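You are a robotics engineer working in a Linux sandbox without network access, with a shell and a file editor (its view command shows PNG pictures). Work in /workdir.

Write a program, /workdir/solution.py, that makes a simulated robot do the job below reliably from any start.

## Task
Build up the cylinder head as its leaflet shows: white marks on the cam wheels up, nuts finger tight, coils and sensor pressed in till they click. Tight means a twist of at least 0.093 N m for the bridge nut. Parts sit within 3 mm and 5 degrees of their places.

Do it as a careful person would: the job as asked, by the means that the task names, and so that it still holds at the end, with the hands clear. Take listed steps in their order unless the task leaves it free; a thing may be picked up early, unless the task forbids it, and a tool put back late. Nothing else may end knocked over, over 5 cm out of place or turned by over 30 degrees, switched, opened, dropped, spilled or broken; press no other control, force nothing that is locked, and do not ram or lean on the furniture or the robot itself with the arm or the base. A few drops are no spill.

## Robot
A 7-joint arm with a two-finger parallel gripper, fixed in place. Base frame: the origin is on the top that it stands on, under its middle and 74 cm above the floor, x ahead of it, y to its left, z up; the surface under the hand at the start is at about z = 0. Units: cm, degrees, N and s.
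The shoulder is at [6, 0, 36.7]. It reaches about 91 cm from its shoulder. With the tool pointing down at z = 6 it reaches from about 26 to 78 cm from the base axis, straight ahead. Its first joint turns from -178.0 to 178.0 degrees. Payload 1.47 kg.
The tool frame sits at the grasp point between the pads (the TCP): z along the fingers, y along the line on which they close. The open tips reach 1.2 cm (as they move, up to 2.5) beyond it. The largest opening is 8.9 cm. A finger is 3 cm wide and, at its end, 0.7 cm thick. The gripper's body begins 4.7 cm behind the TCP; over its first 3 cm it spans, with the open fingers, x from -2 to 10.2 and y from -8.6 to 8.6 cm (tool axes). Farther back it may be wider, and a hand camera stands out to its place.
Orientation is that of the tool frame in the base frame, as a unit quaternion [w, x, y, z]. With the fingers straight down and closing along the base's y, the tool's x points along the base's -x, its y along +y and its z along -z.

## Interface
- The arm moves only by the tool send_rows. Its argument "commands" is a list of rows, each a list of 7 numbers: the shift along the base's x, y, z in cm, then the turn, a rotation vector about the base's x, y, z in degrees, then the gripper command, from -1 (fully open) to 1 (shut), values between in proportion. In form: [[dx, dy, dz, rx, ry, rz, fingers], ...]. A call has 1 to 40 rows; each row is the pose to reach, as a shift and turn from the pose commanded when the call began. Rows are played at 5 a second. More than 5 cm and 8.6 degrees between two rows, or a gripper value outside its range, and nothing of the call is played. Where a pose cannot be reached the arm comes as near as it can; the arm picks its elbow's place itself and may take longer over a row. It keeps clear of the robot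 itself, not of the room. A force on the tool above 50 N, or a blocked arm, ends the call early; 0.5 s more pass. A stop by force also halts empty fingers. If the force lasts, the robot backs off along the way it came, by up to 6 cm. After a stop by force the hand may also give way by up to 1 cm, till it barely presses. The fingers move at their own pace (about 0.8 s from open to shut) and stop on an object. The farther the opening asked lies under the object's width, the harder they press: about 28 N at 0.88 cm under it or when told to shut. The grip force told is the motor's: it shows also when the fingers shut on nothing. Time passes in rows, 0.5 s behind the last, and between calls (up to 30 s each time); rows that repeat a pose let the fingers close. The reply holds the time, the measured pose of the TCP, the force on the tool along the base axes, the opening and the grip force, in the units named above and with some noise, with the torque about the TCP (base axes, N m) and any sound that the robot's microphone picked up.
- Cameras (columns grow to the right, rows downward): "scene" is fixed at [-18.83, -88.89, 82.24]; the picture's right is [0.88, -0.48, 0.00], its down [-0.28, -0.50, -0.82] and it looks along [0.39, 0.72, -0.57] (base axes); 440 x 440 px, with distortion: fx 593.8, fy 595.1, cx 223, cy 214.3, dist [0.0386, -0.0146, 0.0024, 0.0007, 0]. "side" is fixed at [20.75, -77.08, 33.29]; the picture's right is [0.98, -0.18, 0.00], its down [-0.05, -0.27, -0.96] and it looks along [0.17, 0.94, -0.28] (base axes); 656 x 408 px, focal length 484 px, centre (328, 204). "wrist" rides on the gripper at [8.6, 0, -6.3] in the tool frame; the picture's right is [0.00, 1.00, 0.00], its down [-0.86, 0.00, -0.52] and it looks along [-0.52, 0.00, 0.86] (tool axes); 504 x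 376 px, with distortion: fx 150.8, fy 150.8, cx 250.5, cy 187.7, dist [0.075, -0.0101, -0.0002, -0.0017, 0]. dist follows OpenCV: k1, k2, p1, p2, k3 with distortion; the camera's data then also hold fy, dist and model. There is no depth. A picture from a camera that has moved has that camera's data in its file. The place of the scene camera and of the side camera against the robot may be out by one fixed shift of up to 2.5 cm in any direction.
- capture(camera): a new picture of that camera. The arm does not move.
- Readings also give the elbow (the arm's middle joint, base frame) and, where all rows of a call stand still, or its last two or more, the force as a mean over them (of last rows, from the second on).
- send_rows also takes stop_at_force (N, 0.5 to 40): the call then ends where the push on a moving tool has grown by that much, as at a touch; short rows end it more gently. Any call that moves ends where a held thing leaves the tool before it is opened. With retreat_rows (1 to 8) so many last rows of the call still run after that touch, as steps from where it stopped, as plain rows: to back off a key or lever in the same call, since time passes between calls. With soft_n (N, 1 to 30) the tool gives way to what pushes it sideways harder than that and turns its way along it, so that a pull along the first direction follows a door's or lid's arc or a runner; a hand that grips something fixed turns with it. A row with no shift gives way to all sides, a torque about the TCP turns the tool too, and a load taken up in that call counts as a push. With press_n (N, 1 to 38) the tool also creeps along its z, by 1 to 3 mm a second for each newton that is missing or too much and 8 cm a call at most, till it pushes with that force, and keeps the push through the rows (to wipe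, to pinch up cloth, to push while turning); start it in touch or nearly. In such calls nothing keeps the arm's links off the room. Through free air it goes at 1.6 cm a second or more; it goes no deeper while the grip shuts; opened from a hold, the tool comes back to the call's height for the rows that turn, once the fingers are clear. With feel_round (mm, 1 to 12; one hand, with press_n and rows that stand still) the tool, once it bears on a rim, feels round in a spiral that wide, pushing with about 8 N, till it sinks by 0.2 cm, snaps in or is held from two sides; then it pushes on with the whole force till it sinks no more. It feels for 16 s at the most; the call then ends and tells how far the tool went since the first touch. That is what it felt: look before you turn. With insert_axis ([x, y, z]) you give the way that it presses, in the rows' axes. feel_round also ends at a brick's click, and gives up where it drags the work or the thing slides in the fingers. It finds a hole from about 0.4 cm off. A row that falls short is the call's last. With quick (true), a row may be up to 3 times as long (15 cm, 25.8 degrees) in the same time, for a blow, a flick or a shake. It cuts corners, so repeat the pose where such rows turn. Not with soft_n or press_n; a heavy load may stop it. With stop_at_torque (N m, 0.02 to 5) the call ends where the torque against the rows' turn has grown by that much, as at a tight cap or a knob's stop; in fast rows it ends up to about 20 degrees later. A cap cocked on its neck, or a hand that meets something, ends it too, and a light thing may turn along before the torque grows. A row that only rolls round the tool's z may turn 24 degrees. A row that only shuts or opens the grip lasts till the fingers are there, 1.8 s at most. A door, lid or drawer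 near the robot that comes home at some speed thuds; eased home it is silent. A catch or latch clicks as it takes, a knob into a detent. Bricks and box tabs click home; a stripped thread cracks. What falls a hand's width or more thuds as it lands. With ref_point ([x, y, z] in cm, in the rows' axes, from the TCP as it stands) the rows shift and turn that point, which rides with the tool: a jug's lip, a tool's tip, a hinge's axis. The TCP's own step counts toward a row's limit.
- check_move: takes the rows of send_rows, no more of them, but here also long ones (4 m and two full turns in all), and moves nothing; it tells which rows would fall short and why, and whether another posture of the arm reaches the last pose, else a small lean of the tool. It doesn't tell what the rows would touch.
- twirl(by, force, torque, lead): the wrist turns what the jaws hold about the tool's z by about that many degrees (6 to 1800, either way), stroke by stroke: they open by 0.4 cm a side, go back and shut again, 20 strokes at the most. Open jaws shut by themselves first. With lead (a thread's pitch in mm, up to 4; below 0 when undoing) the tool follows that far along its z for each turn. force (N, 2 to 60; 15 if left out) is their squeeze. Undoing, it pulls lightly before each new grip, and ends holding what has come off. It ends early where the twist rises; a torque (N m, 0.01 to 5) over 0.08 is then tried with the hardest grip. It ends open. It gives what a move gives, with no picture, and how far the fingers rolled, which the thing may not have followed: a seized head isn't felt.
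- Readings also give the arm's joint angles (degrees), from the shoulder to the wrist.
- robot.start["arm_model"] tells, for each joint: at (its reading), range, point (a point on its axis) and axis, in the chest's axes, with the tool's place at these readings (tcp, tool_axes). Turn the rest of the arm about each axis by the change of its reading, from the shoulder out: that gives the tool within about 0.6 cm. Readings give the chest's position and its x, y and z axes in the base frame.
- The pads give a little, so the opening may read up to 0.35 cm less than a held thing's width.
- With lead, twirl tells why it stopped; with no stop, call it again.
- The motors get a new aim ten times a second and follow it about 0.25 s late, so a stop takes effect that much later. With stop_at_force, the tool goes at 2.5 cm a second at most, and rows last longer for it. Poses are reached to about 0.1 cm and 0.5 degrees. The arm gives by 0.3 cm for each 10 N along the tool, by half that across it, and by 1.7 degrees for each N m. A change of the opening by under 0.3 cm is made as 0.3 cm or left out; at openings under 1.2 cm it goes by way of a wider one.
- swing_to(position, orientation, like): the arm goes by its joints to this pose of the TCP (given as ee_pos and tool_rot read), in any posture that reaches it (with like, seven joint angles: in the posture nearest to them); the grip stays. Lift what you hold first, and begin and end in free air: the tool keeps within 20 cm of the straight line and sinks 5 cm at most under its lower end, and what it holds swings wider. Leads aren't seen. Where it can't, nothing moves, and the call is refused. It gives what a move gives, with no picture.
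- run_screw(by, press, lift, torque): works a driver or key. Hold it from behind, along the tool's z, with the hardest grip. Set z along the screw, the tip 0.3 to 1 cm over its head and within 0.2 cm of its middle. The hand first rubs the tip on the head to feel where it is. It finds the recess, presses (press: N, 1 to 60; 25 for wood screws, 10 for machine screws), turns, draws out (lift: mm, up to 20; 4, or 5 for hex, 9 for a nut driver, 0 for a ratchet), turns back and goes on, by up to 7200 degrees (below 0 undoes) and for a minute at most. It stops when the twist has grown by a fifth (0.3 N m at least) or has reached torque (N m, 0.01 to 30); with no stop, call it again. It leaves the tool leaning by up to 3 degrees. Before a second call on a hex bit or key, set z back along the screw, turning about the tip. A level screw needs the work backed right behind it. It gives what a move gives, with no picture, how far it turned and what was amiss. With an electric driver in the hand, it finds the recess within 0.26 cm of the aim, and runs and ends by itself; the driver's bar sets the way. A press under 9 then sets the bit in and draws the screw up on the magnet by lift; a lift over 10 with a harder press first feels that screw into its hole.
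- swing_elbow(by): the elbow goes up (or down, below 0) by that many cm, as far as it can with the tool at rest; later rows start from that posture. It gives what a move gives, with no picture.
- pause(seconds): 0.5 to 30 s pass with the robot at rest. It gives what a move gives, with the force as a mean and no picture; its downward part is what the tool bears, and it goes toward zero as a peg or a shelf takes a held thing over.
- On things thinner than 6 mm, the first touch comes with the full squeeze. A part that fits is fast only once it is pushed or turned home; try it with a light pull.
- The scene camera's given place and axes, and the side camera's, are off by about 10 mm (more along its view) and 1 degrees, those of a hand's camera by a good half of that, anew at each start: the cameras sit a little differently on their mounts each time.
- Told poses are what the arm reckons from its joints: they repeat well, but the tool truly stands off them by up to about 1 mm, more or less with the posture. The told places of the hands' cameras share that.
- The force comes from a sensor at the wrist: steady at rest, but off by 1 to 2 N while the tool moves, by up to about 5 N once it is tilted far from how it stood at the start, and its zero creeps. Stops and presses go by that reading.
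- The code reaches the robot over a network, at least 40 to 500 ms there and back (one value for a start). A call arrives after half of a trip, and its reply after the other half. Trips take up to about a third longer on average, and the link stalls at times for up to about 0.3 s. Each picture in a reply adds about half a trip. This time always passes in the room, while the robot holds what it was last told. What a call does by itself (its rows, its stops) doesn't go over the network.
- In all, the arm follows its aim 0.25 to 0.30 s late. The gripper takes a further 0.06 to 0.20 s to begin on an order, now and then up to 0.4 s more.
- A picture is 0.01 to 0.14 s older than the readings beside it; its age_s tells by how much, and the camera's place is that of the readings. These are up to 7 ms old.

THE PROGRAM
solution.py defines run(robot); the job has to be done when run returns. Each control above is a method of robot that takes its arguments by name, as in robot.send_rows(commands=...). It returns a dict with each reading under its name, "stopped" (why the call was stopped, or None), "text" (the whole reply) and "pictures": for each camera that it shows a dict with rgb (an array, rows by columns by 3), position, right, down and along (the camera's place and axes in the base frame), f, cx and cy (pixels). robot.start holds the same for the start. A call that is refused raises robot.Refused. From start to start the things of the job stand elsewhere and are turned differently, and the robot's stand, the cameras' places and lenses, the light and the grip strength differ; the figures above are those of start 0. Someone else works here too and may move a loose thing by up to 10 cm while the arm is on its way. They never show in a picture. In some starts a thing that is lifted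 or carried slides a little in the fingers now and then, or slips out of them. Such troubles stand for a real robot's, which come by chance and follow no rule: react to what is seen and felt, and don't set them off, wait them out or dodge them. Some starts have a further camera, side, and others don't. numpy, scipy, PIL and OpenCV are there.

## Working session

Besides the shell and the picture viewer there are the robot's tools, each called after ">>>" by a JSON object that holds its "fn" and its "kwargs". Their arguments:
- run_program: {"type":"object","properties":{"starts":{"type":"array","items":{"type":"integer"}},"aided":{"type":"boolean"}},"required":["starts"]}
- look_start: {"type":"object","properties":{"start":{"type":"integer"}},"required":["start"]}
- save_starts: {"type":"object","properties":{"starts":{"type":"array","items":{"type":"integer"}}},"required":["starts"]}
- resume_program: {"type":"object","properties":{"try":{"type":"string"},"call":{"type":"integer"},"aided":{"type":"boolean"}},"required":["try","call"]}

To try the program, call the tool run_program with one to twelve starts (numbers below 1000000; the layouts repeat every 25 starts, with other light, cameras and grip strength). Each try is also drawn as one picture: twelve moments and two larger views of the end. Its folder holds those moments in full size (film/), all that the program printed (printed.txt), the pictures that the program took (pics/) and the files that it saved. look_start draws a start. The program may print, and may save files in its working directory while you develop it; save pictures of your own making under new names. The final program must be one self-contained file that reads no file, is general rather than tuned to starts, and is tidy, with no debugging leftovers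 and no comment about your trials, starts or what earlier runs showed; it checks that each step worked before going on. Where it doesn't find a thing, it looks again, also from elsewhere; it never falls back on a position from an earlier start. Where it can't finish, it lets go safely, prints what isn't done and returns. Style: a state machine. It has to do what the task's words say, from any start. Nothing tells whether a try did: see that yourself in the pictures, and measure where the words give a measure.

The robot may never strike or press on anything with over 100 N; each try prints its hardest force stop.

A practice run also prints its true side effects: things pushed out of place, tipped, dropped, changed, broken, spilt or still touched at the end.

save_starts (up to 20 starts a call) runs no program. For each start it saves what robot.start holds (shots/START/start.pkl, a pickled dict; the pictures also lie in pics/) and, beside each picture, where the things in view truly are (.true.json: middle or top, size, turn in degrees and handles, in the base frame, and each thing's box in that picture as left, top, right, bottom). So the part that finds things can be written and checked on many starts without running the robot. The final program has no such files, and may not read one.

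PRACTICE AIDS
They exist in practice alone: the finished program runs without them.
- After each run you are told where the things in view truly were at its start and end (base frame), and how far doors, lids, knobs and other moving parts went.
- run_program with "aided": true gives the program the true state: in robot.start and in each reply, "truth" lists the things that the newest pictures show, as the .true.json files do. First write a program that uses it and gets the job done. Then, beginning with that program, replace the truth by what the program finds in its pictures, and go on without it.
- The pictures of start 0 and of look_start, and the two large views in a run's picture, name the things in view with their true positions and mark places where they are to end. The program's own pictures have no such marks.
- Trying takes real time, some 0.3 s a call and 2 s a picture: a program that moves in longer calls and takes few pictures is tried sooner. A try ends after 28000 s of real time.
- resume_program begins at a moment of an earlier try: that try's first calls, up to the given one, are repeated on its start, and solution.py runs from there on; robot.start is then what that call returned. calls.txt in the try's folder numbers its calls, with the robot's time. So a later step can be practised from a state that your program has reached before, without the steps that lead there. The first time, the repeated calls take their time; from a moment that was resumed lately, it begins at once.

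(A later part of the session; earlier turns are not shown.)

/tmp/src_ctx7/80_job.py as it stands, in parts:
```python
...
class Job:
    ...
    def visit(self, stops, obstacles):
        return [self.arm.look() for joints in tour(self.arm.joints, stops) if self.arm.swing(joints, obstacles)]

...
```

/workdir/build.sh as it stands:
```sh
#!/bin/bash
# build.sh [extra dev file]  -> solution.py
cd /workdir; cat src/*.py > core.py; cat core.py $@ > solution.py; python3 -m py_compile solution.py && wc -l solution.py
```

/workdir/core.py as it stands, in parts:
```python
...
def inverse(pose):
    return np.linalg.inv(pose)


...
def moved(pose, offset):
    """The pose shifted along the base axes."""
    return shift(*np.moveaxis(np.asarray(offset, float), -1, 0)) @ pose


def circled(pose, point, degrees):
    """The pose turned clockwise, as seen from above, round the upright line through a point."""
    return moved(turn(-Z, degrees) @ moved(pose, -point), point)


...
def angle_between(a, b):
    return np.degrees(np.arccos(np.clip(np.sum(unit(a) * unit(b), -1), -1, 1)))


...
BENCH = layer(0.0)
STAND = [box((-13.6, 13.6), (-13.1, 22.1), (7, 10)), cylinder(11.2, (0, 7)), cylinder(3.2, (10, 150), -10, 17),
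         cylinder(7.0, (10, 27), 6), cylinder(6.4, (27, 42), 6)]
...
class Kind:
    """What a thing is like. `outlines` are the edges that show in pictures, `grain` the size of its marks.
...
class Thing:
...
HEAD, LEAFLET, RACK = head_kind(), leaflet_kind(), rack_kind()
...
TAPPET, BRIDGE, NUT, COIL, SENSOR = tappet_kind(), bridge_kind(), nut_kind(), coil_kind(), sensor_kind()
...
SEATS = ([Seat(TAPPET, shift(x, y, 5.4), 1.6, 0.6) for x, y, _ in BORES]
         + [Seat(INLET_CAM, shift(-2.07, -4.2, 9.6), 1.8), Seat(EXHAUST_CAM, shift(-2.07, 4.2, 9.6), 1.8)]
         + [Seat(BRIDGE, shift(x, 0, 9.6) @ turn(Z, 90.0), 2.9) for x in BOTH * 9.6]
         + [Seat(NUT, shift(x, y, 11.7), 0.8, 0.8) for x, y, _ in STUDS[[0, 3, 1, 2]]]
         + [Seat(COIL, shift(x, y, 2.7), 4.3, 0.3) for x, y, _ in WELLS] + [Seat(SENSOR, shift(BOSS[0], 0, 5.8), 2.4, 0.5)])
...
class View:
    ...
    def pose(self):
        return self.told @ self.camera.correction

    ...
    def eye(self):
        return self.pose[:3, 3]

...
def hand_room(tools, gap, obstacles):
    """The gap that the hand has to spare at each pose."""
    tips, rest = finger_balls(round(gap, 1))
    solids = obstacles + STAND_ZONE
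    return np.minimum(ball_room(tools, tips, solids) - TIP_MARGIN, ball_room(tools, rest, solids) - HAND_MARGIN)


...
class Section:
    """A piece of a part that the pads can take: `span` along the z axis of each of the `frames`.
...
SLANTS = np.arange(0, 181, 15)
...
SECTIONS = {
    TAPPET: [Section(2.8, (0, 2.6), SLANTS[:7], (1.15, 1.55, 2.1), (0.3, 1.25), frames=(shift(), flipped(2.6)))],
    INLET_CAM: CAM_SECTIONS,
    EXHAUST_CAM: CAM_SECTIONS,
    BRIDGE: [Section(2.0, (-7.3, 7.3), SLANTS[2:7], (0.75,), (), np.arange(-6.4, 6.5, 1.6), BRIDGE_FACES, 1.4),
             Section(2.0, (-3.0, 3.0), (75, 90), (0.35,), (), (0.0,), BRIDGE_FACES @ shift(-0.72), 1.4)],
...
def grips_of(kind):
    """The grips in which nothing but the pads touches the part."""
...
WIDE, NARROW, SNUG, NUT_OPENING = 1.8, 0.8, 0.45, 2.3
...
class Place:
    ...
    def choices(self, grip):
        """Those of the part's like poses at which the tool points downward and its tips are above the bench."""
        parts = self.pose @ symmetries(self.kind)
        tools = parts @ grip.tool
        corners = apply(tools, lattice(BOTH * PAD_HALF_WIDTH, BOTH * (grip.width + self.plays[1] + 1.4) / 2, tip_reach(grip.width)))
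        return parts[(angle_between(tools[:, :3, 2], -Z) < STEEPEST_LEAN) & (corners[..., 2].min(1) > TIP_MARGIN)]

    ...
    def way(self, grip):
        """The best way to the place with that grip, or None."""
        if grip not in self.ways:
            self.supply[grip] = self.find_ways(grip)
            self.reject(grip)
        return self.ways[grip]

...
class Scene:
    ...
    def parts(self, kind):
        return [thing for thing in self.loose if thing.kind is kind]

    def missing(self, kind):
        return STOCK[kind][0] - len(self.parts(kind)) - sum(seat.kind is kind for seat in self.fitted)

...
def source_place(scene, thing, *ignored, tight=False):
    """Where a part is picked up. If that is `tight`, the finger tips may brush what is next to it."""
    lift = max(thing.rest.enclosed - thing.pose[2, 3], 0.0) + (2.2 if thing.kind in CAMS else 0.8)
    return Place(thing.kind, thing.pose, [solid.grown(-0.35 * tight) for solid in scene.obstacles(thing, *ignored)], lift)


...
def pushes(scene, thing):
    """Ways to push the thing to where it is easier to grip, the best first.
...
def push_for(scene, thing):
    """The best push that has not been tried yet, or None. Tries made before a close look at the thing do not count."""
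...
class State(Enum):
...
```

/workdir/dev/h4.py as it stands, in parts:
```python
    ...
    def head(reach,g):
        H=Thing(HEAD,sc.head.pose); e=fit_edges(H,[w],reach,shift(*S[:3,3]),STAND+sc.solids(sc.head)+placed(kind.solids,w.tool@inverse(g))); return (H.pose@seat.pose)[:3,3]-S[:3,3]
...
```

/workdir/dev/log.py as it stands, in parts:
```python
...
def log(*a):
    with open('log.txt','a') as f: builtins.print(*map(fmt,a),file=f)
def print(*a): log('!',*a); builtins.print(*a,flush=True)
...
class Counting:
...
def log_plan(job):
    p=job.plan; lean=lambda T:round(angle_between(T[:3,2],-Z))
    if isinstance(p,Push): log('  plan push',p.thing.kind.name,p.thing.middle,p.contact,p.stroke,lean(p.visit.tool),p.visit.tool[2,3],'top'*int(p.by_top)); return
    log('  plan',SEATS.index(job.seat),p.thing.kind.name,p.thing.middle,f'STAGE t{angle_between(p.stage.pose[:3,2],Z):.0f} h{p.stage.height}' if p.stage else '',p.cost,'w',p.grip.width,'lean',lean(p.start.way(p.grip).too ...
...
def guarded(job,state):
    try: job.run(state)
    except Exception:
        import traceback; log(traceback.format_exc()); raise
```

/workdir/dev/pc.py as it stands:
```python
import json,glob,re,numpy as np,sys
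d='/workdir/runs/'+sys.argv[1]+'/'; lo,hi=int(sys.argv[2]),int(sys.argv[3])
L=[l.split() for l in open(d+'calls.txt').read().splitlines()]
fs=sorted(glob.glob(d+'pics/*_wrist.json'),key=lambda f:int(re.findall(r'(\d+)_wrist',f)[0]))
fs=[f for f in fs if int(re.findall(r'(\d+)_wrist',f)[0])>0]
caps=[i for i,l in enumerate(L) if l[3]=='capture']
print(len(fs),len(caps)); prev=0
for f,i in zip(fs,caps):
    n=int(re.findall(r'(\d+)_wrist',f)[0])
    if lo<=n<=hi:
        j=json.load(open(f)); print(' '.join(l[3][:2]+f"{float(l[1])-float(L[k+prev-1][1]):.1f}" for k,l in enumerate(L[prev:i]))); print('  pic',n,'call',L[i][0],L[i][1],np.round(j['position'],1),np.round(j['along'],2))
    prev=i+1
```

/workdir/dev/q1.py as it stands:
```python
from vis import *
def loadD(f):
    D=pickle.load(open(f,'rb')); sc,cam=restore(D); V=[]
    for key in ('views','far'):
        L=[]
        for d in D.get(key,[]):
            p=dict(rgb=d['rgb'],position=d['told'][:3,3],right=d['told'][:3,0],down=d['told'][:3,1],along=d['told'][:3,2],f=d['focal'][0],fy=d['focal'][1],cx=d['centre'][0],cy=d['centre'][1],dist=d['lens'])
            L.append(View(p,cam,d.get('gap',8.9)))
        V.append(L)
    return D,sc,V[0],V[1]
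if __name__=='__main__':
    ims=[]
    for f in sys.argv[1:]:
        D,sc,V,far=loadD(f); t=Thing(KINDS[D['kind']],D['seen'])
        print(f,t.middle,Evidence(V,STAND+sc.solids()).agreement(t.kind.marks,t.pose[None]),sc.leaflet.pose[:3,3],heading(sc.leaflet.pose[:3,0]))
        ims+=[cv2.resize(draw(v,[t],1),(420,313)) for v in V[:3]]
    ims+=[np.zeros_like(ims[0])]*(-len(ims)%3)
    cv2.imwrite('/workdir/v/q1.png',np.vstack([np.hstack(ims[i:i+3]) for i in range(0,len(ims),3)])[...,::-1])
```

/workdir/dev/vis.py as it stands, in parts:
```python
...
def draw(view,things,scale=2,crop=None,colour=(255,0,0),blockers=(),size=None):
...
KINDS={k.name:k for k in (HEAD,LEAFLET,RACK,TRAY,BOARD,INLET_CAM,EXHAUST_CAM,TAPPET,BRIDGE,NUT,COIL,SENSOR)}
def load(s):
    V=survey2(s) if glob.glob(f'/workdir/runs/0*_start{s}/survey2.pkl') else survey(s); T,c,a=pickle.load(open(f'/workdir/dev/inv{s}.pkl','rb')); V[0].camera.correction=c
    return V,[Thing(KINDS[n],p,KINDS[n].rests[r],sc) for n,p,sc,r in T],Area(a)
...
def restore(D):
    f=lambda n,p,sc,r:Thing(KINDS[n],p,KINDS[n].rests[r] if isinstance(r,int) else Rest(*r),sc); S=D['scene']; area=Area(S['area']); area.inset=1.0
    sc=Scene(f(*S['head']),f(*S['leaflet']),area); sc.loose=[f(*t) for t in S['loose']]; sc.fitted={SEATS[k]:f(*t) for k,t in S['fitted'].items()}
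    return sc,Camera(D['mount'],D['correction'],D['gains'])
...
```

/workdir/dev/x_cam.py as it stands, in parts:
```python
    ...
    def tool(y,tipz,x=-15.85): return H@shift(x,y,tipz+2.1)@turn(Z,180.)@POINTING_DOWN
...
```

View /workdir/v/pm.png

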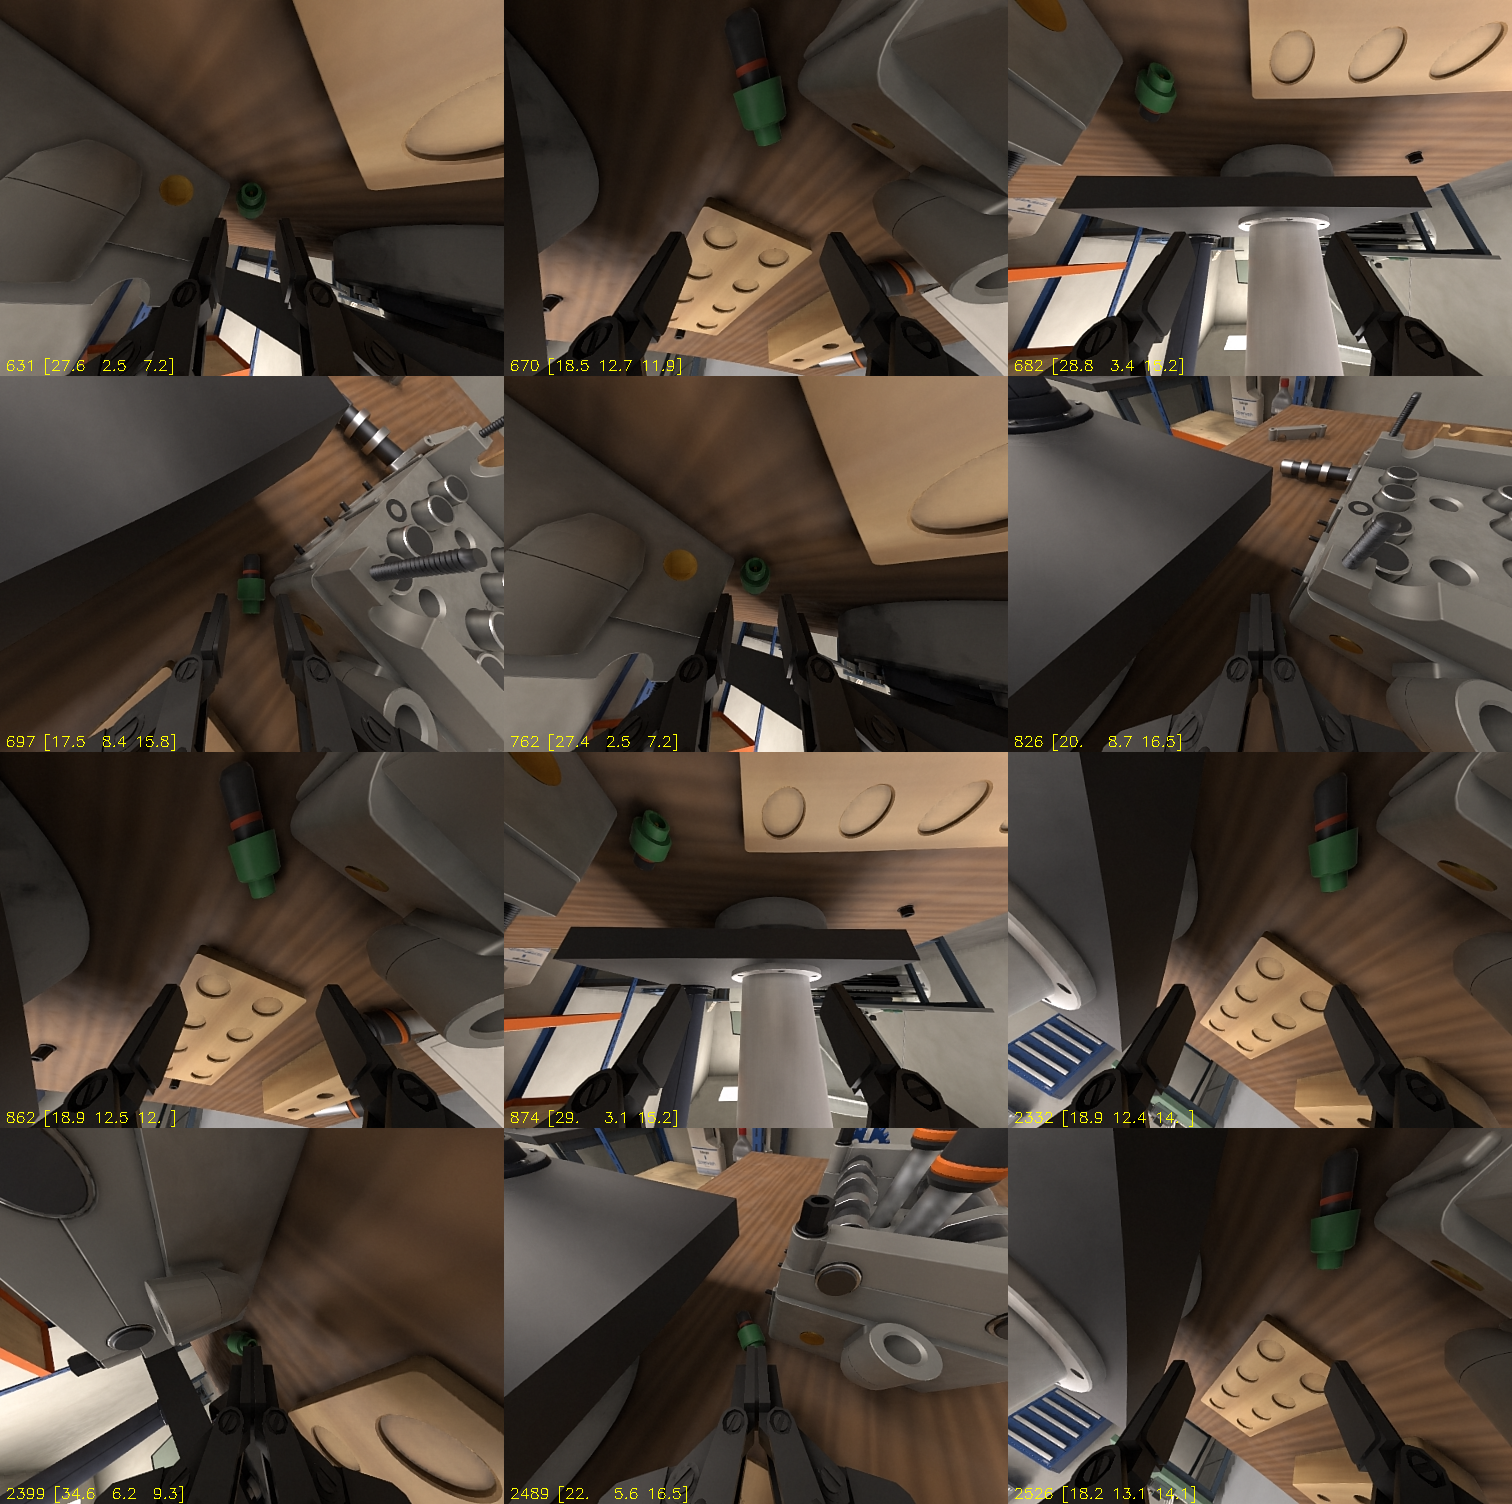

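```bash
cd /workdir && for r in 036_start109 041_start134 041_start159; do echo == $r; grep -n -A12 -E "plan [0-9]+ (PUSH )?sensor|PUSH.*sensor|sensor.*PUSH" runs/$r/log.txt | grep -v "hand now" | cut -c1-170 | head -44; done; cat dev/vis.py | head -50; cat dev/log.py | head -70
```

```text
== 036_start109
== 041_start134
== 041_start159
167:  plan 8 sensor [18.54 12.75 1.30] STAGE t90 h0.0 5.92 w 2.60 lean 33 30
168-PICK #497 t788 cpu54 m213
169-  confirm 0.62 0.78 [18.65 12.56 1.30] [0.11 -0.19 0.00] 
170-  confirm 0.57 0.51 [18.61 12.59 1.30] [-0.04 0.03 0.00] 
171-! pick: the sensor has something in the fingers' way
172-RECOVER #514 t824 cpu55 m213
173-CHOOSE #518 t830 cpu55 m213
174-SEARCH #518 t830 cpu55 m213
175-  scene 5 tap:0.90 coi:0.84 cam:0.70 inl:0.74 exh:0.72 coi:0.76 sen:0.71 bri:0.82 tap:1.00 nut:0.85
176-CHOOSE #536 t857 cpu56 m213
177-EXAMINE #536 t857 cpu56 m213
178-  first 90.00 0.62 [0.04 0.03 0.00]
179-  examined sensor 2 tilt 90.00 score 0.62 [18.62 12.73 1.30] 
--
181:  plan 8 sensor [18.62 12.73 1.30] STAGE t90 h0.0 6.49 w 2.60 lean 33 30
182-PICK #558 t899 cpu66 m213
183-  confirm 0.68 0.78 [18.63 12.55 1.30] [0.01 -0.18 0.00] 
184-  confirm 0.62 0.54 [18.61 12.57 1.30] [-0.02 0.02 0.00] 
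185-! pick: the sensor has something in the fingers' way
186-RECOVER #576 t937 cpu66 m213
187-CHOOSE #580 t942 cpu66 m213
188-SEARCH #580 t942 cpu66 m213
189-  scene 5 tap:0.90 coi:0.84 cam:0.70 inl:0.74 exh:0.72 coi:0.76 sen:0.71 bri:0.82 tap:1.00 nut:0.85
190-CHOOSE #598 t970 cpu67 m213
191-EXAMINE #598 t970 cpu67 m213
192-  first 90.00 0.65 [0.01 0.03 0.00]
193-  examined sensor 2 tilt 90.00 score 0.57 [18.57 12.76 1.30] 
--
195:  plan 8 sensor [18.57 12.76 1.30] STAGE t90 h0.0 6.34 w 2.60 lean 33 33
196-PICK #620 t1015 cpu77 m213
197-  confirm 0.55 0.59 [18.58 12.57 1.30] [0.01 -0.18 0.00] 
198-! pick: the hand was stopped on its way down: stopped in row 24: the force on the tool changed by as much as was asked; the commanded pose now lies on the row's line,
199-RECOVER #627 t1038 cpu78 m213
200-CHOOSE #630 t1042 cpu78 m213
201-  plan push sensor [18.58 12.57 1.30] [17.17 13.91 2.10] [2.12 -2.12 -0.60] 65 4.84 top
202-PUSH #630 t1042 cpu86 m213
203-  pushed [2.03 -2.05 -0.79] [-1.90 1.10 3.70] None
204-! push: the sensor was pushed out, to be gripped
205-RECOVER #646 t1084 cpu86 m213
206-CHOOSE #653 t1093 cpu86 m213
207-SEARCH #653 t1093 cpu86 m213
--
572:  plan 18 sensor [21.0 10.33 1.30]  5.31 w 2.60 lean 61 30
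573-PICK #1914 t3410 cpu119 m213
import sys,pickle,time,json,glob
sys.path.insert(0,'/workdir'); sys.path.insert(0,'/workdir/dev')
from core import *
import core
from geo import sheet, pk
np.set_printoptions(linewidth=200,suppress=True,precision=2)
core.log=lambda *a:None; core.log_tilt=lambda *a:''
def draw(view,things,scale=2,crop=None,colour=(255,0,0),blockers=(),size=None):
    pts=[]
    for t in things:
        sh=t.kind; eye=apply(inverse(t.pose),view.eye)
        P=np.concatenate([s.edges(eye,0.55*sh.grain)[0] for s in sh.outlines]); P=P[~hidden(eye,P,[s.grown(-.02) for s in sh.solids])]
        P=apply(t.pose,P); P=P[view.sees(P,blockers)]; pts.append(view.pixels(view.local(P)))
    uv=np.concatenate(pts) if pts else np.zeros((0,2)); im=view.rgb; o=np.zeros(2)
    if crop is not None and len(uv):
        mid=(uv.min(0)+uv.max(0))/2; h=int(max(np.ptp(uv,axis=0).max()/2+crop,16)); o=np.round(mid-h).astype(int)
        im=cv2.copyMakeBorder(im,400,400,400,400,0)[o[1]+400:o[1]+400+2*h,o[0]+400:o[0]+400+2*h]
        if size: scale=size/(2*h)
    elif crop is not None: return np.zeros((size or 50,size or 50,3),np.uint8)
    im=np.ascontiguousarray(cv2.resize(im,None,fx=scale,fy=scale,interpolation=cv2.INTER_CUBIC))
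    for p in (uv-o+.5)*scale-.5: cv2.circle(im,(int(round(p[0]*4)),int(round(p[1]*4))),4,colour,-1,cv2.LINE_AA,2)
    return im
def truth(s):
    T={}
    for f in sorted(glob.glob(f'/workdir/shots/{s%25}/pics/*.true.json')):
        for t in json.load(open(f))['things']: T[(t['name'],tuple(t['centre']))]=t
    return list(T.values())

def survey(s):
    f=glob.glob(f'/workdir/runs/0*_start{s}/survey.pkl')[0]; cam=Camera(CAMERA_MOUNT)
    st=pickle.load(open(f'/workdir/shots/{s}/start.pkl','rb'))
    w,x,y,z=st['tool_rot']; T=shift(*st['ee_pos']); T[:3,:3]=Rotation.from_quat([x,y,z,w]).as_matrix()
    cam.mount=inverse(T)@camera_pose(st['pictures']['wrist'])
    V=[View(p,cam,8.9) for p in pickle.load(open(f,'rb'))]; cam.balance(V); return V
PAL=np.array([(90,50,20),(255,220,0),(130,130,130),(-50,-50,0),(-80,-80,60),(125,125,125),(255,0,0),(0,200,255),(0,255,0),(255,120,255)])/255
def false(v): return np.clip(np.einsum('chw,ck->hwk',np.array([v.colours[c] for c in Colour],float),PAL),0,255).astype(np.uint8)
KINDS={k.name:k for k in (HEAD,LEAFLET,RACK,TRAY,BOARD,INLET_CAM,EXHAUST_CAM,TAPPET,BRIDGE,NUT,COIL,SENSOR)}
def load(s):
    V=survey2(s) if glob.glob(f'/workdir/runs/0*_start{s}/survey2.pkl') else survey(s); T,c,a=pickle.load(open(f'/workdir/dev/inv{s}.pkl','rb')); V[0].camera.correction=c
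    return V,[Thing(KINDS[n],p,KINDS[n].rests[r],sc) for n,p,sc,r in T],Area(a)
def mosaic(V,things,area=None,res=.18,z=1.5,marks=(),lim=None):
    lo,hi=(area.hull.min_bound-3,area.hull.max_bound+3) if lim is None else map(np.array,lim)
    xs=np.arange(hi[0],lo[0],-res); ys=np.arange(hi[1],lo[1],-res); P=lattice(xs,ys,z)
    best=np.zeros(len(P)); im=np.zeros((len(P),3)); big=STAND[:1]+STAND[3:]+[t.solids[0] for t in things if t.kind is LEAFLET]
    for v in V:
        d=P-v.eye; w=(-d[:,2]/length(d))**2/length(d); uv=v.pixels(v.local(P)); ok=v.inside(uv); c,r=(uv*ok[:,None]).astype(int).T
        w=w*ok*(length(d)<v.depths(v.hand+big)[r//2,c//2]); m=w>best; best[m]=w[m]
        g=110/np.median(v.rgb[...,1][v.colours[Colour.BENCH]>200]) if (v.colours[Colour.BENCH]>200).any() else 1
        im[m]=sample(v.rgb,uv[m])*g
    im=np.ascontiguousarray(np.clip(im,0,255).reshape(len(xs),len(ys),3).astype(np.uint8))


import pickle, time, os, copy
def fmt(a):
    if isinstance(a,np.ndarray): return '['+' '.join(f'{x:.2f}' if abs(x)<20 else f'{x:.1f}' for x in a.ravel())+']'
    return f'{a:.2f}' if isinstance(a,(float,np.floating)) else str(a)
import builtins, resource
def log(*a):
    with open('log.txt','a') as f: builtins.print(*map(fmt,a),file=f)
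def print(*a): log('!',*a); builtins.print(*a,flush=True)
def log_tail(job): return ' '.join(l for l in job.arm.robot.last['text'].split('\n') if 'rolled' in l)[:150]
def log_truth(job,thing):
    T=[t for t in job.arm.robot.truth if thing.kind.name.split()[-1] in t['name'] and 'board' not in t['name'] and 'rack' not in t['name'] and 'tray' not in t['name'] and not (thing.kind is BRIDGE and 'nut' in t['name']) and not('camshaft' in t['name'] and thing.kind.name!=t['name'])]
    if not T: return ''
    mid=thing.middle if thing.kind is not HEAD else apply(thing.pose,[1.7,0,6.25])
    t=min(T,key=lambda t:length(t['centre']-mid)); return 'T'+fmt(t['centre']-mid)+f"t{t.get('tilt')}"
def log_tilt(thing):
    T=[t for t in Counting.me.truth if t['name']==thing.kind.name]; return f"tilt{T[0].get('tilt')}" if T else ''
def log_views(job,tag,views): pickle.dump(snapshot(job,views=[pack(v) for v in views],seat=SEATS.index(job.seat),truth=job.arm.robot.truth),open(f'{tag}{job.arm.robot.n}.pkl','wb'))
def log_examined(job,thing,seen,views):
    log('  examined',seen.kind.name,len(views),'tilt',angle_between(seen.pose[:3,2],Z),'score',seen.score,seen.middle,log_truth(job,seen))
    pickle.dump(snapshot(job,views=[pack(v) for v in views],far=[pack(v) for v in job.quest.views[:8]],kind=thing.kind.name,pose=thing.pose,seen=seen.pose),open(f'exam{job.arm.robot.n}.pkl','wb'))
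class Counting:
    def __init__(s,robot): Counting.me=s; s.r=robot; s.n=0; s.t=0; s.pics=0; s.Refused=robot.Refused; s.start=robot.start; s.last=robot.start; s.truth=[]; s.truths={}
    def __getattr__(s,name):
        def f(**kw):
            try: r=getattr(s.r,name)(**kw)
            except s.Refused as e: log('    refused',name,str(e)[:170]); raise
            s.n+=1; s.t=r.get('time_s',s.t)
            if 'ee_pos' in r: s.last=r
            if name=='capture' and r.get('truth'):
                s.truth=r['truth']; s.truth=s.truth['things'] if isinstance(s.truth,dict) and 'things' in s.truth else s.truth
                with open('truth.pkl','ab') as g: pickle.dump((s.n,s.truth),g)
            if 'heard' in r.get('text',''): log('   ',[l for l in r['text'].split('\n') if 'heard' in l],name,s.n)
            if re.search('left the|limit|block',r.get('stopped') or '') or r.get('stopped') and not kw.get('stop_at_force') and not kw.get('feel_round') and name!='twirl': log('    stopped',name,s.n,r['stopped'][:150],np.array(r.get('ee_pos')),r.get('finger_gap'))
            if name=='check_move' and r.get('would fall short'): log('    check_move:',r['text'][:260].replace('\n',' '))
            return r
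        return f
def pack(v): return dict(rgb=v.rgb,told=v.told,focal=v.focal,centre=v.centre,lens=v.lens,gap=v.gap)
_init=View.__init__
def _view(s,picture,camera,gap): _init(s,picture,camera,gap); s.gap=gap
View.__init__=_view
def things_of(sc): 
    f=lambda t:(t.kind.name,t.pose,t.score,(t.rest.pose,t.rest.slack,t.rest.enclosed) if t.rest else 0)
    return dict(head=f(sc.head),leaflet=f(sc.leaflet),loose=[f(t) for t in sc.loose],fitted={SEATS.index(s):f(t) for s,t in sc.fitted.items()},area=sc.area.hull.points[sc.area.hull.vertices])
def snapshot(job,**more):
    c=job.arm.camera; return dict(scene=things_of(job.scene),mount=c.mount,correction=c.correction,gains=c.gains,opening=job.arm.opening,**more)
def log_state(job,state):
    r=job.arm.robot; log(f'{state.name} #{r.n} t{r.t:.0f} cpu{time.process_time():.0f} m{resource.getrusage(0).ru_maxrss//1024}')
    if state is State.CHOOSE: pickle.dump(snapshot(job,quest=job.quest and (job.quest.kind.name,job.quest.spot,job.quest.rounds)),open(f'state{r.n}.pkl','wb'))
def log_scene(job,views):
    sc=job.scene; log('  scene',len(views),' '.join(f"{k.name[:3]}:{min([t.score for t in sc.parts(k)]+[1]):.2f}"+(f'(-{sc.missing(k)})' if sc.missing(k) else '') for k in STOCK))
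    pickle.dump(snapshot(job,views=[pack(v) for v in views]),open(f'views{job.arm.robot.n}.pkl','wb'))
def log_plan(job):
    p=job.plan; lean=lambda T:round(angle_between(T[:3,2],-Z))
    if isinstance(p,Push): log('  plan push',p.thing.kind.name,p.thing.middle,p.contact,p.stroke,lean(p.visit.tool),p.visit.tool[2,3],'top'*int(p.by_top)); return
    log('  plan',SEATS.index(job.seat),p.thing.kind.name,p.thing.middle,f'STAGE t{angle_between(p.stage.pose[:3,2],Z):.0f} h{p.stage.height}' if p.stage else '',p.cost,'w',p.grip.width,'lean',lean(p.start.way(p.grip).tool),lean(p.end.way(p.grip).tool))
def log_hand(job,view,tag):
    kind=job.plan.thing.kind; frame=view.tool@shift(z=1.5); out=[]; prior=view.tool@inverse(job.grip.tool)
    out=[fit_edges(Thing(kind,prior),[view],[0.05,0.05,0,0,0,0],frame)]
    if tag=='now':
        p=seen_in_fingers(Thing(kind,prior),view).pose
        if not np.allclose(p,prior): out+=['SLID',apply(p,kind.middle)-apply(prior,kind.middle),turn_between(prior,p)]
    log('  hand',tag,job.arm.robot.n,*out,job.arm.gap,log_truth(job,Thing(kind,prior)))
    pickle.dump(snapshot(job,kind=kind.name,grip=job.grip.tool,width=job.grip.width,gap=job.arm.gap),open(f'hand{job.arm.robot.n}.pkl','wb'))
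ALL={k.name:k for k in (HEAD,LEAFLET,*STOCK)}
def restore(D):
    f=lambda n,p,sc,r:Thing(ALL[n],p,ALL[n].rests[r] if isinstance(r,int) else Rest(*r),sc); S=D['scene']; area=Area(S['area']); area.inset=1.0
    sc=Scene(f(*S['head']),f(*S['leaflet']),area); sc.loose=[f(*t) for t in S['loose']]; sc.fitted={SEATS[k]:f(*t) for k,t in S['fitted'].items()}
    return sc,Camera(D['mount'],D['correction'],D['gains'])
```

```bash
cd /workdir/dev && ls ../runs/041_start159/*.pkl | grep -E "exam|check" ; cat > u1.py <<'E'
from q1 import *
ims=[]
for f in sys.argv[1:]:
    D,sc,V,far=loadD(f); t=Thing(KINDS[D['kind']],D['seen'])
    print(inverse(sc.head.pose)@np.r_[t.middle,1], sc.head.pose[:3,3])
    H=Thing(replace(HEAD,outlines=HEAD.solids),sc.head.pose); S=Thing(Kind('s',STAND[:2],STAND[:2],[],1.0),np.eye(4))
    ims+=[draw(v,[t,H,S],1.5) for v in V[:3]]
ims+=[np.zeros_like(ims[0])]*(-len(ims)%2)
cv2.imwrite('/workdir/v/q1.png',np.vstack([np.hstack(ims[i:i+2]) for i in range(0,len(ims),2)])[...,::-1])
E
python3 u1.py $(ls ../runs/041_start159/exam5*.pkl ../runs/041_start159/exam6*.pkl | sed -n '1p;3p')
```

```text
../runs/041_start159/exam558.pkl
../runs/041_start159/exam620.pkl
../runs/041_start159/exam701.pkl
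[12.31 -9.36  1.3   1.  ] [28.01 25.02 -0.  ]
```

View /workdir/v/q1.png

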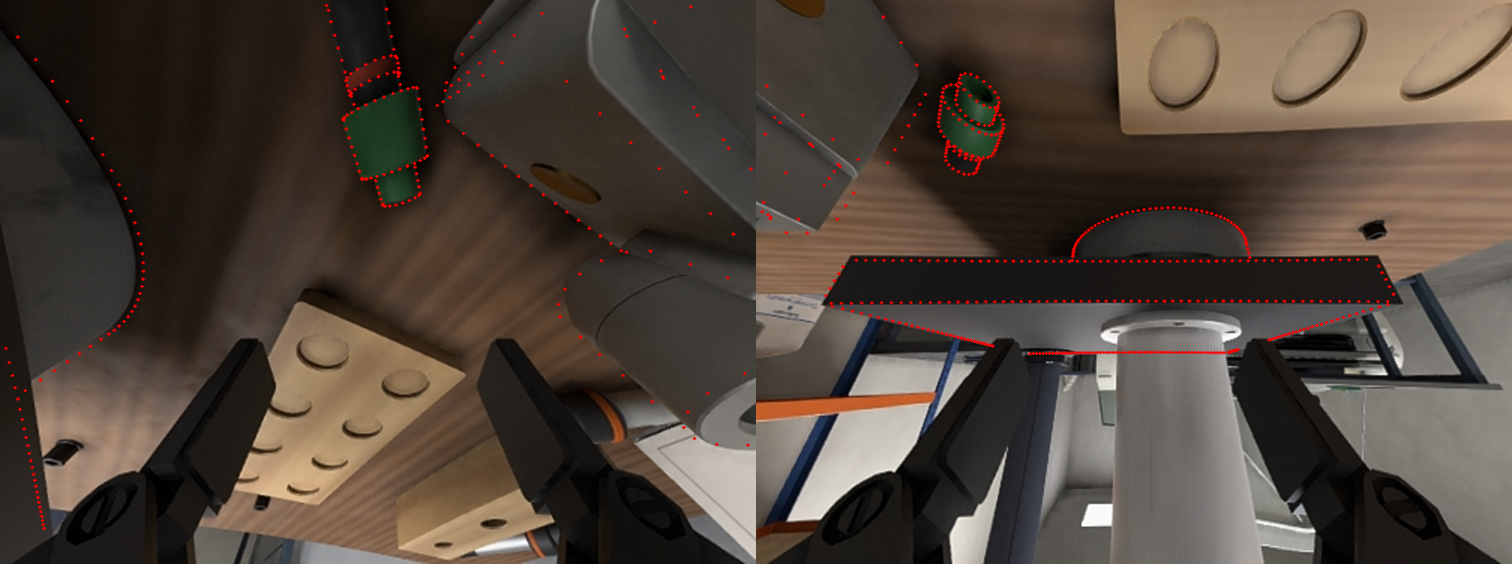

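```bash
cd /workdir/dev && export OMP_NUM_THREADS=1 && cat > u2.py <<'E'
from vis import *
import core
D=pickle.load(open('../runs/041_start159/state630.pkl','rb')); sc,cam=restore(D)
t=sc.parts(SENSOR)[0]; print(t.middle,t.pose[:3,2])
def report(name,secs):
    SECTIONS[SENSOR]=secs; grips_of.cache_clear(); G=grips_of(SENSOR); pl=source_place(sc,t); out=[]
    for g in G:
        ch=pl.choices(g)
        if len(ch):
            tools=ch@g.tool; r=np.minimum(hand_room(tools,g.width+NARROW,pl.obstacles+[BENCH]),hand_room(tools,g.width,pl.obstacles))
            out.append((round(r.max(),2),round(angle_between(g.tool[:3,2],-Z)),g.width,round(g.cost,2),g.tool[:3,3].round(1).tolist(),pl.way(g) and round(pl.way(g).cost,2)))
    print(name,len(G),len(out)); [print('  ',o) for o in sorted(out,key=lambda o:-o[0])[:8]]
base=list(SECTIONS[SENSOR])
report('base',base)
report('conn',[Section(1.6,(4.3,5.5),SLANTS[1:6],(0.6,0.9,1.1),(3.3,3.6,3.9,4.2,4.4))])
SECTIONS[SENSOR]=base; grips_of.cache_clear()
for p in pushes(sc,t): print('push',p.contact,p.stroke,p.by_top,round(angle_between(p.visit.tool[:3,2],-Z)))
E
python3 u2.py
```

```text
[18.58 12.57  1.3 ] [ 0.73 -0.69  0.  ]
base 252 120
   (np.float64(-0.13), 60, 2.6, np.float64(1.78), [-2.4, 0.0, 4.1], None)
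   (np.float64(-0.13), 60, 2.6, np.float64(1.78), [-2.4, 0.0, 4.1], None)
   (np.float64(-0.2), 75, 2.6, np.float64(1.94), [-2.3, 0.0, 4.1], None)
   (np.float64(-0.2), 75, 2.6, np.float64(1.94), [-2.3, 0.0, 4.1], None)
   (np.float64(-0.25), 45, 2.6, np.float64(2.03), [-2.4, 0.0, 4.4], None)
   (np.float64(-0.55), 75, 2.6, np.float64(1.01), [-2.3, 0.0, 3.6], None)
   (np.float64(-0.55), 75, 2.6, np.float64(1.01), [-2.3, 0.0, 3.6], None)
   (np.float64(-0.93), 60, 2.6, np.float64(0.45), [-1.9, 0.0, 4.1], None)
conn 24 24
   (np.float64(-0.44), 30, 1.6, np.float64(1.85), [-2.0, 0.0, 6.6], None)
   (np.float64(-1.02), 75, 1.6, np.float64(1.38), [-1.9, 0.0, 6.6], None)
   (np.float64(-1.02), 75, 1.6, np.float64(1.38), [-1.9, 0.0, 6.6], None)
   (np.float64(-1.12), 75, 1.6, np.float64(0.91), [-1.7, 0.0, 6.6], None)
   (np.float64(-1.12), 75, 1.6, np.float64(0.91), [-1.7, 0.0, 6.6], None)
   (np.float64(-1.26), 30, 1.6, np.float64(2.32), [-1.7, 0.0, 6.9], None)
   (np.float64(-1.26), 30, 1.6, np.float64(1.63), [-1.5, 0.0, 6.9], None)
   (np.float64(-2.33), 15, 1.6, np.float64(1.11), [-1.6, 0.0, 6.7], None)
push [17.17 13.91  2.1 ] [ 2.12 -2.12 -0.6 ] True 65
push [20.15 11.1   2.1 ] [-1.15 -2.77 -0.6 ] True 65
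push [20.15 11.1   2.1 ] [ 3.   0.  -0.6] True 65
push [17.17 13.91  2.1 ] [ 1.15 -2.77 -0.6 ] True 65
```

```bash
cd /workdir/dev && export OMP_NUM_THREADS=1 && cat > u3.py <<'E'
from vis import *
import core
D=pickle.load(open('../runs/041_start159/state630.pkl','rb')); sc,cam=restore(D)
t=sc.parts(SENSOR)[0]; P=t.pose; m=t.middle; r=np.random.default_rng(1)
for i in range(8):
    o=r.normal(size=3)*[.15,.15,0]-[0.1,0,0]; a=r.normal()*5
    t.pose=moved(circled(P,m,a),o); print(i,t.middle,t.pose[:3,2])
    for p in itertools.islice(pushes(sc,t),6): print('   push',p.contact,p.stroke,p.by_top,round(angle_between(p.visit.tool[:3,2],-Z)),'axis',round(angle_between(p.stroke*[1,1,0],t.pose[:3,2])))
E
time python3 u3.py
```

```text
0 [18.54 12.7   1.3 ] [ 0.8 -0.6  0. ]
   push [16.97 13.86  2.1 ] [ 2.12 -2.12 -0.6 ] True 65 axis 8
   push [20.69 11.02  1.3 ] [-3.7   1.53  0.  ] False 65 axis 166
1 [18.62 12.64  1.3 ] [ 0.69 -0.72  0.  ]
   push [17.27 14.05  2.1 ] [ 2.12 -2.12 -0.6 ] True 65 axis 1
   push [17.27 14.05  2.1 ] [ 1.15 -2.77 -0.6 ] True 65 axis 21
2 [18.54 12.62  1.3 ] [ 0.69 -0.72  0.  ]
   push [17.19 14.02  2.1 ] [ 2.12 -2.12 -0.6 ] True 65 axis 1
   push [17.19 14.02  2.1 ] [ 1.15 -2.77 -0.6 ] True 65 axis 21
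3 [18.37 12.55  1.3 ] [ 0.69 -0.72  0.  ]
   push [17.03 13.96  2.1 ] [ 2.12 -2.12 -0.6 ] True 65 axis 1
   push [17.03 13.96  2.1 ] [ 1.15 -2.77 -0.6 ] True 65 axis 21
4 [18.49 12.53  1.3 ] [ 0.74 -0.67  0.  ]
   push [17.04 13.84  2.1 ] [ 2.12 -2.12 -0.6 ] True 65 axis 3
5 [18.49 12.53  1.3 ] [ 0.66 -0.75  0.  ]
   push [17.19 13.99  2.1 ] [ 2.12 -2.12 -0.6 ] True 65 axis 3
   push [19.91 10.93  2.1 ] [ 2.77 -1.15 -0.6 ] True 65 axis 26
   push [19.91 10.93  2.1 ] [-0.  -3.  -0.6] True 65 axis 42
   push [17.19 13.99  2.1 ] [ 1.15 -2.77 -0.6 ] True 65 axis 19
   push [19.91 10.93  2.1 ] [ 3.   0.  -0.6] True 65 axis 48
6 [18.08 12.29  1.3 ] [ 0.75 -0.66  0.  ]
7 [18.52 12.61  1.3 ] [ 0.79 -0.61  0.  ]
   push [16.97 13.8   2.1 ] [ 2.12 -2.12 -0.6 ] True 65 axis 7
   push [20.65 10.9   1.3 ] [-3.7   1.53  0.  ] False 50 axis 165
real	0m21.357s
user	0m18.293s
sys	0m3.044s
```

```bash
cd /workdir && python3 dev/pc.py 043_start209 822 845; cat > dev/x_push.py <<'E'
class XJob(Job):
    n=0
    def choose(self):
        sc=self.scene
        if sc.unsure or self.quest and (not self.quest.rounds or sc.missing(self.quest.kind) and self.quest.rounds<3): return super().choose()
        self.setbacks=0; self.n+=1; self.quest=None; self.seat=SEATS[18]; t=sc.parts(SENSOR)[0]
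        log('XX sensor',t.middle,t.pose[:3,2])
        if self.n>3 or any(map(source_place(sc,t).way,grips_of(SENSOR))): return State.FINISH
        self.plan=push_for(sc,t)
        if not self.plan: return State.FINISH
        log_plan(self); return State.PUSH
    def push(self):
        arm=self.arm; old=arm.call
        def call(c,**k):
            r=old(c,**k)
            if c=='send_rows' and arm.pose[2,3]<9:
                log('    xx',len(k['commands']),{a:b for a,b in k.items() if a!='commands'},arm.pose[:3,3],arm.force,arm.torque,(arm.stopped or '')[:30])
            return r
        arm.call=call
        try: return super().push()
        finally: arm.call=old
def run(robot):
    guarded(XJob(Counting(robot)),State.SURVEY)
E
./build.sh dev/log.py dev/x_push.py
```

```text
288 288
se1.7 se0.9 se14.0 sw2.0 sw1.5 sw2.4 sw1.5 ch0.0 pa1.1
  pic 822 call 765 1134.7 [22.3  4.9 30.4] [-0.28  0.48 -0.83]
se5.5 se2.8 pa1.1
  pic 826 call 769 1144.2 [20.   8.7 16.5] [-0.28  0.48 -0.83]
se3.0 se2.5 se1.0 se1.5 se2.2 se1.9 ch0.1 se0.8 se2.1 sw1.9 sw1.8 sw1.8 sw1.4 pa1.1
  pic 842 call 784 1167.4 [ 8.2 40.5 28.3] [ 0.52 -0.   -0.86]
sw3.1 pa1.1
  pic 845 call 787 1171.7 [40.3  7.6 28.2] [-0.26 -0.45 -0.85]
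2998 solution.py
```

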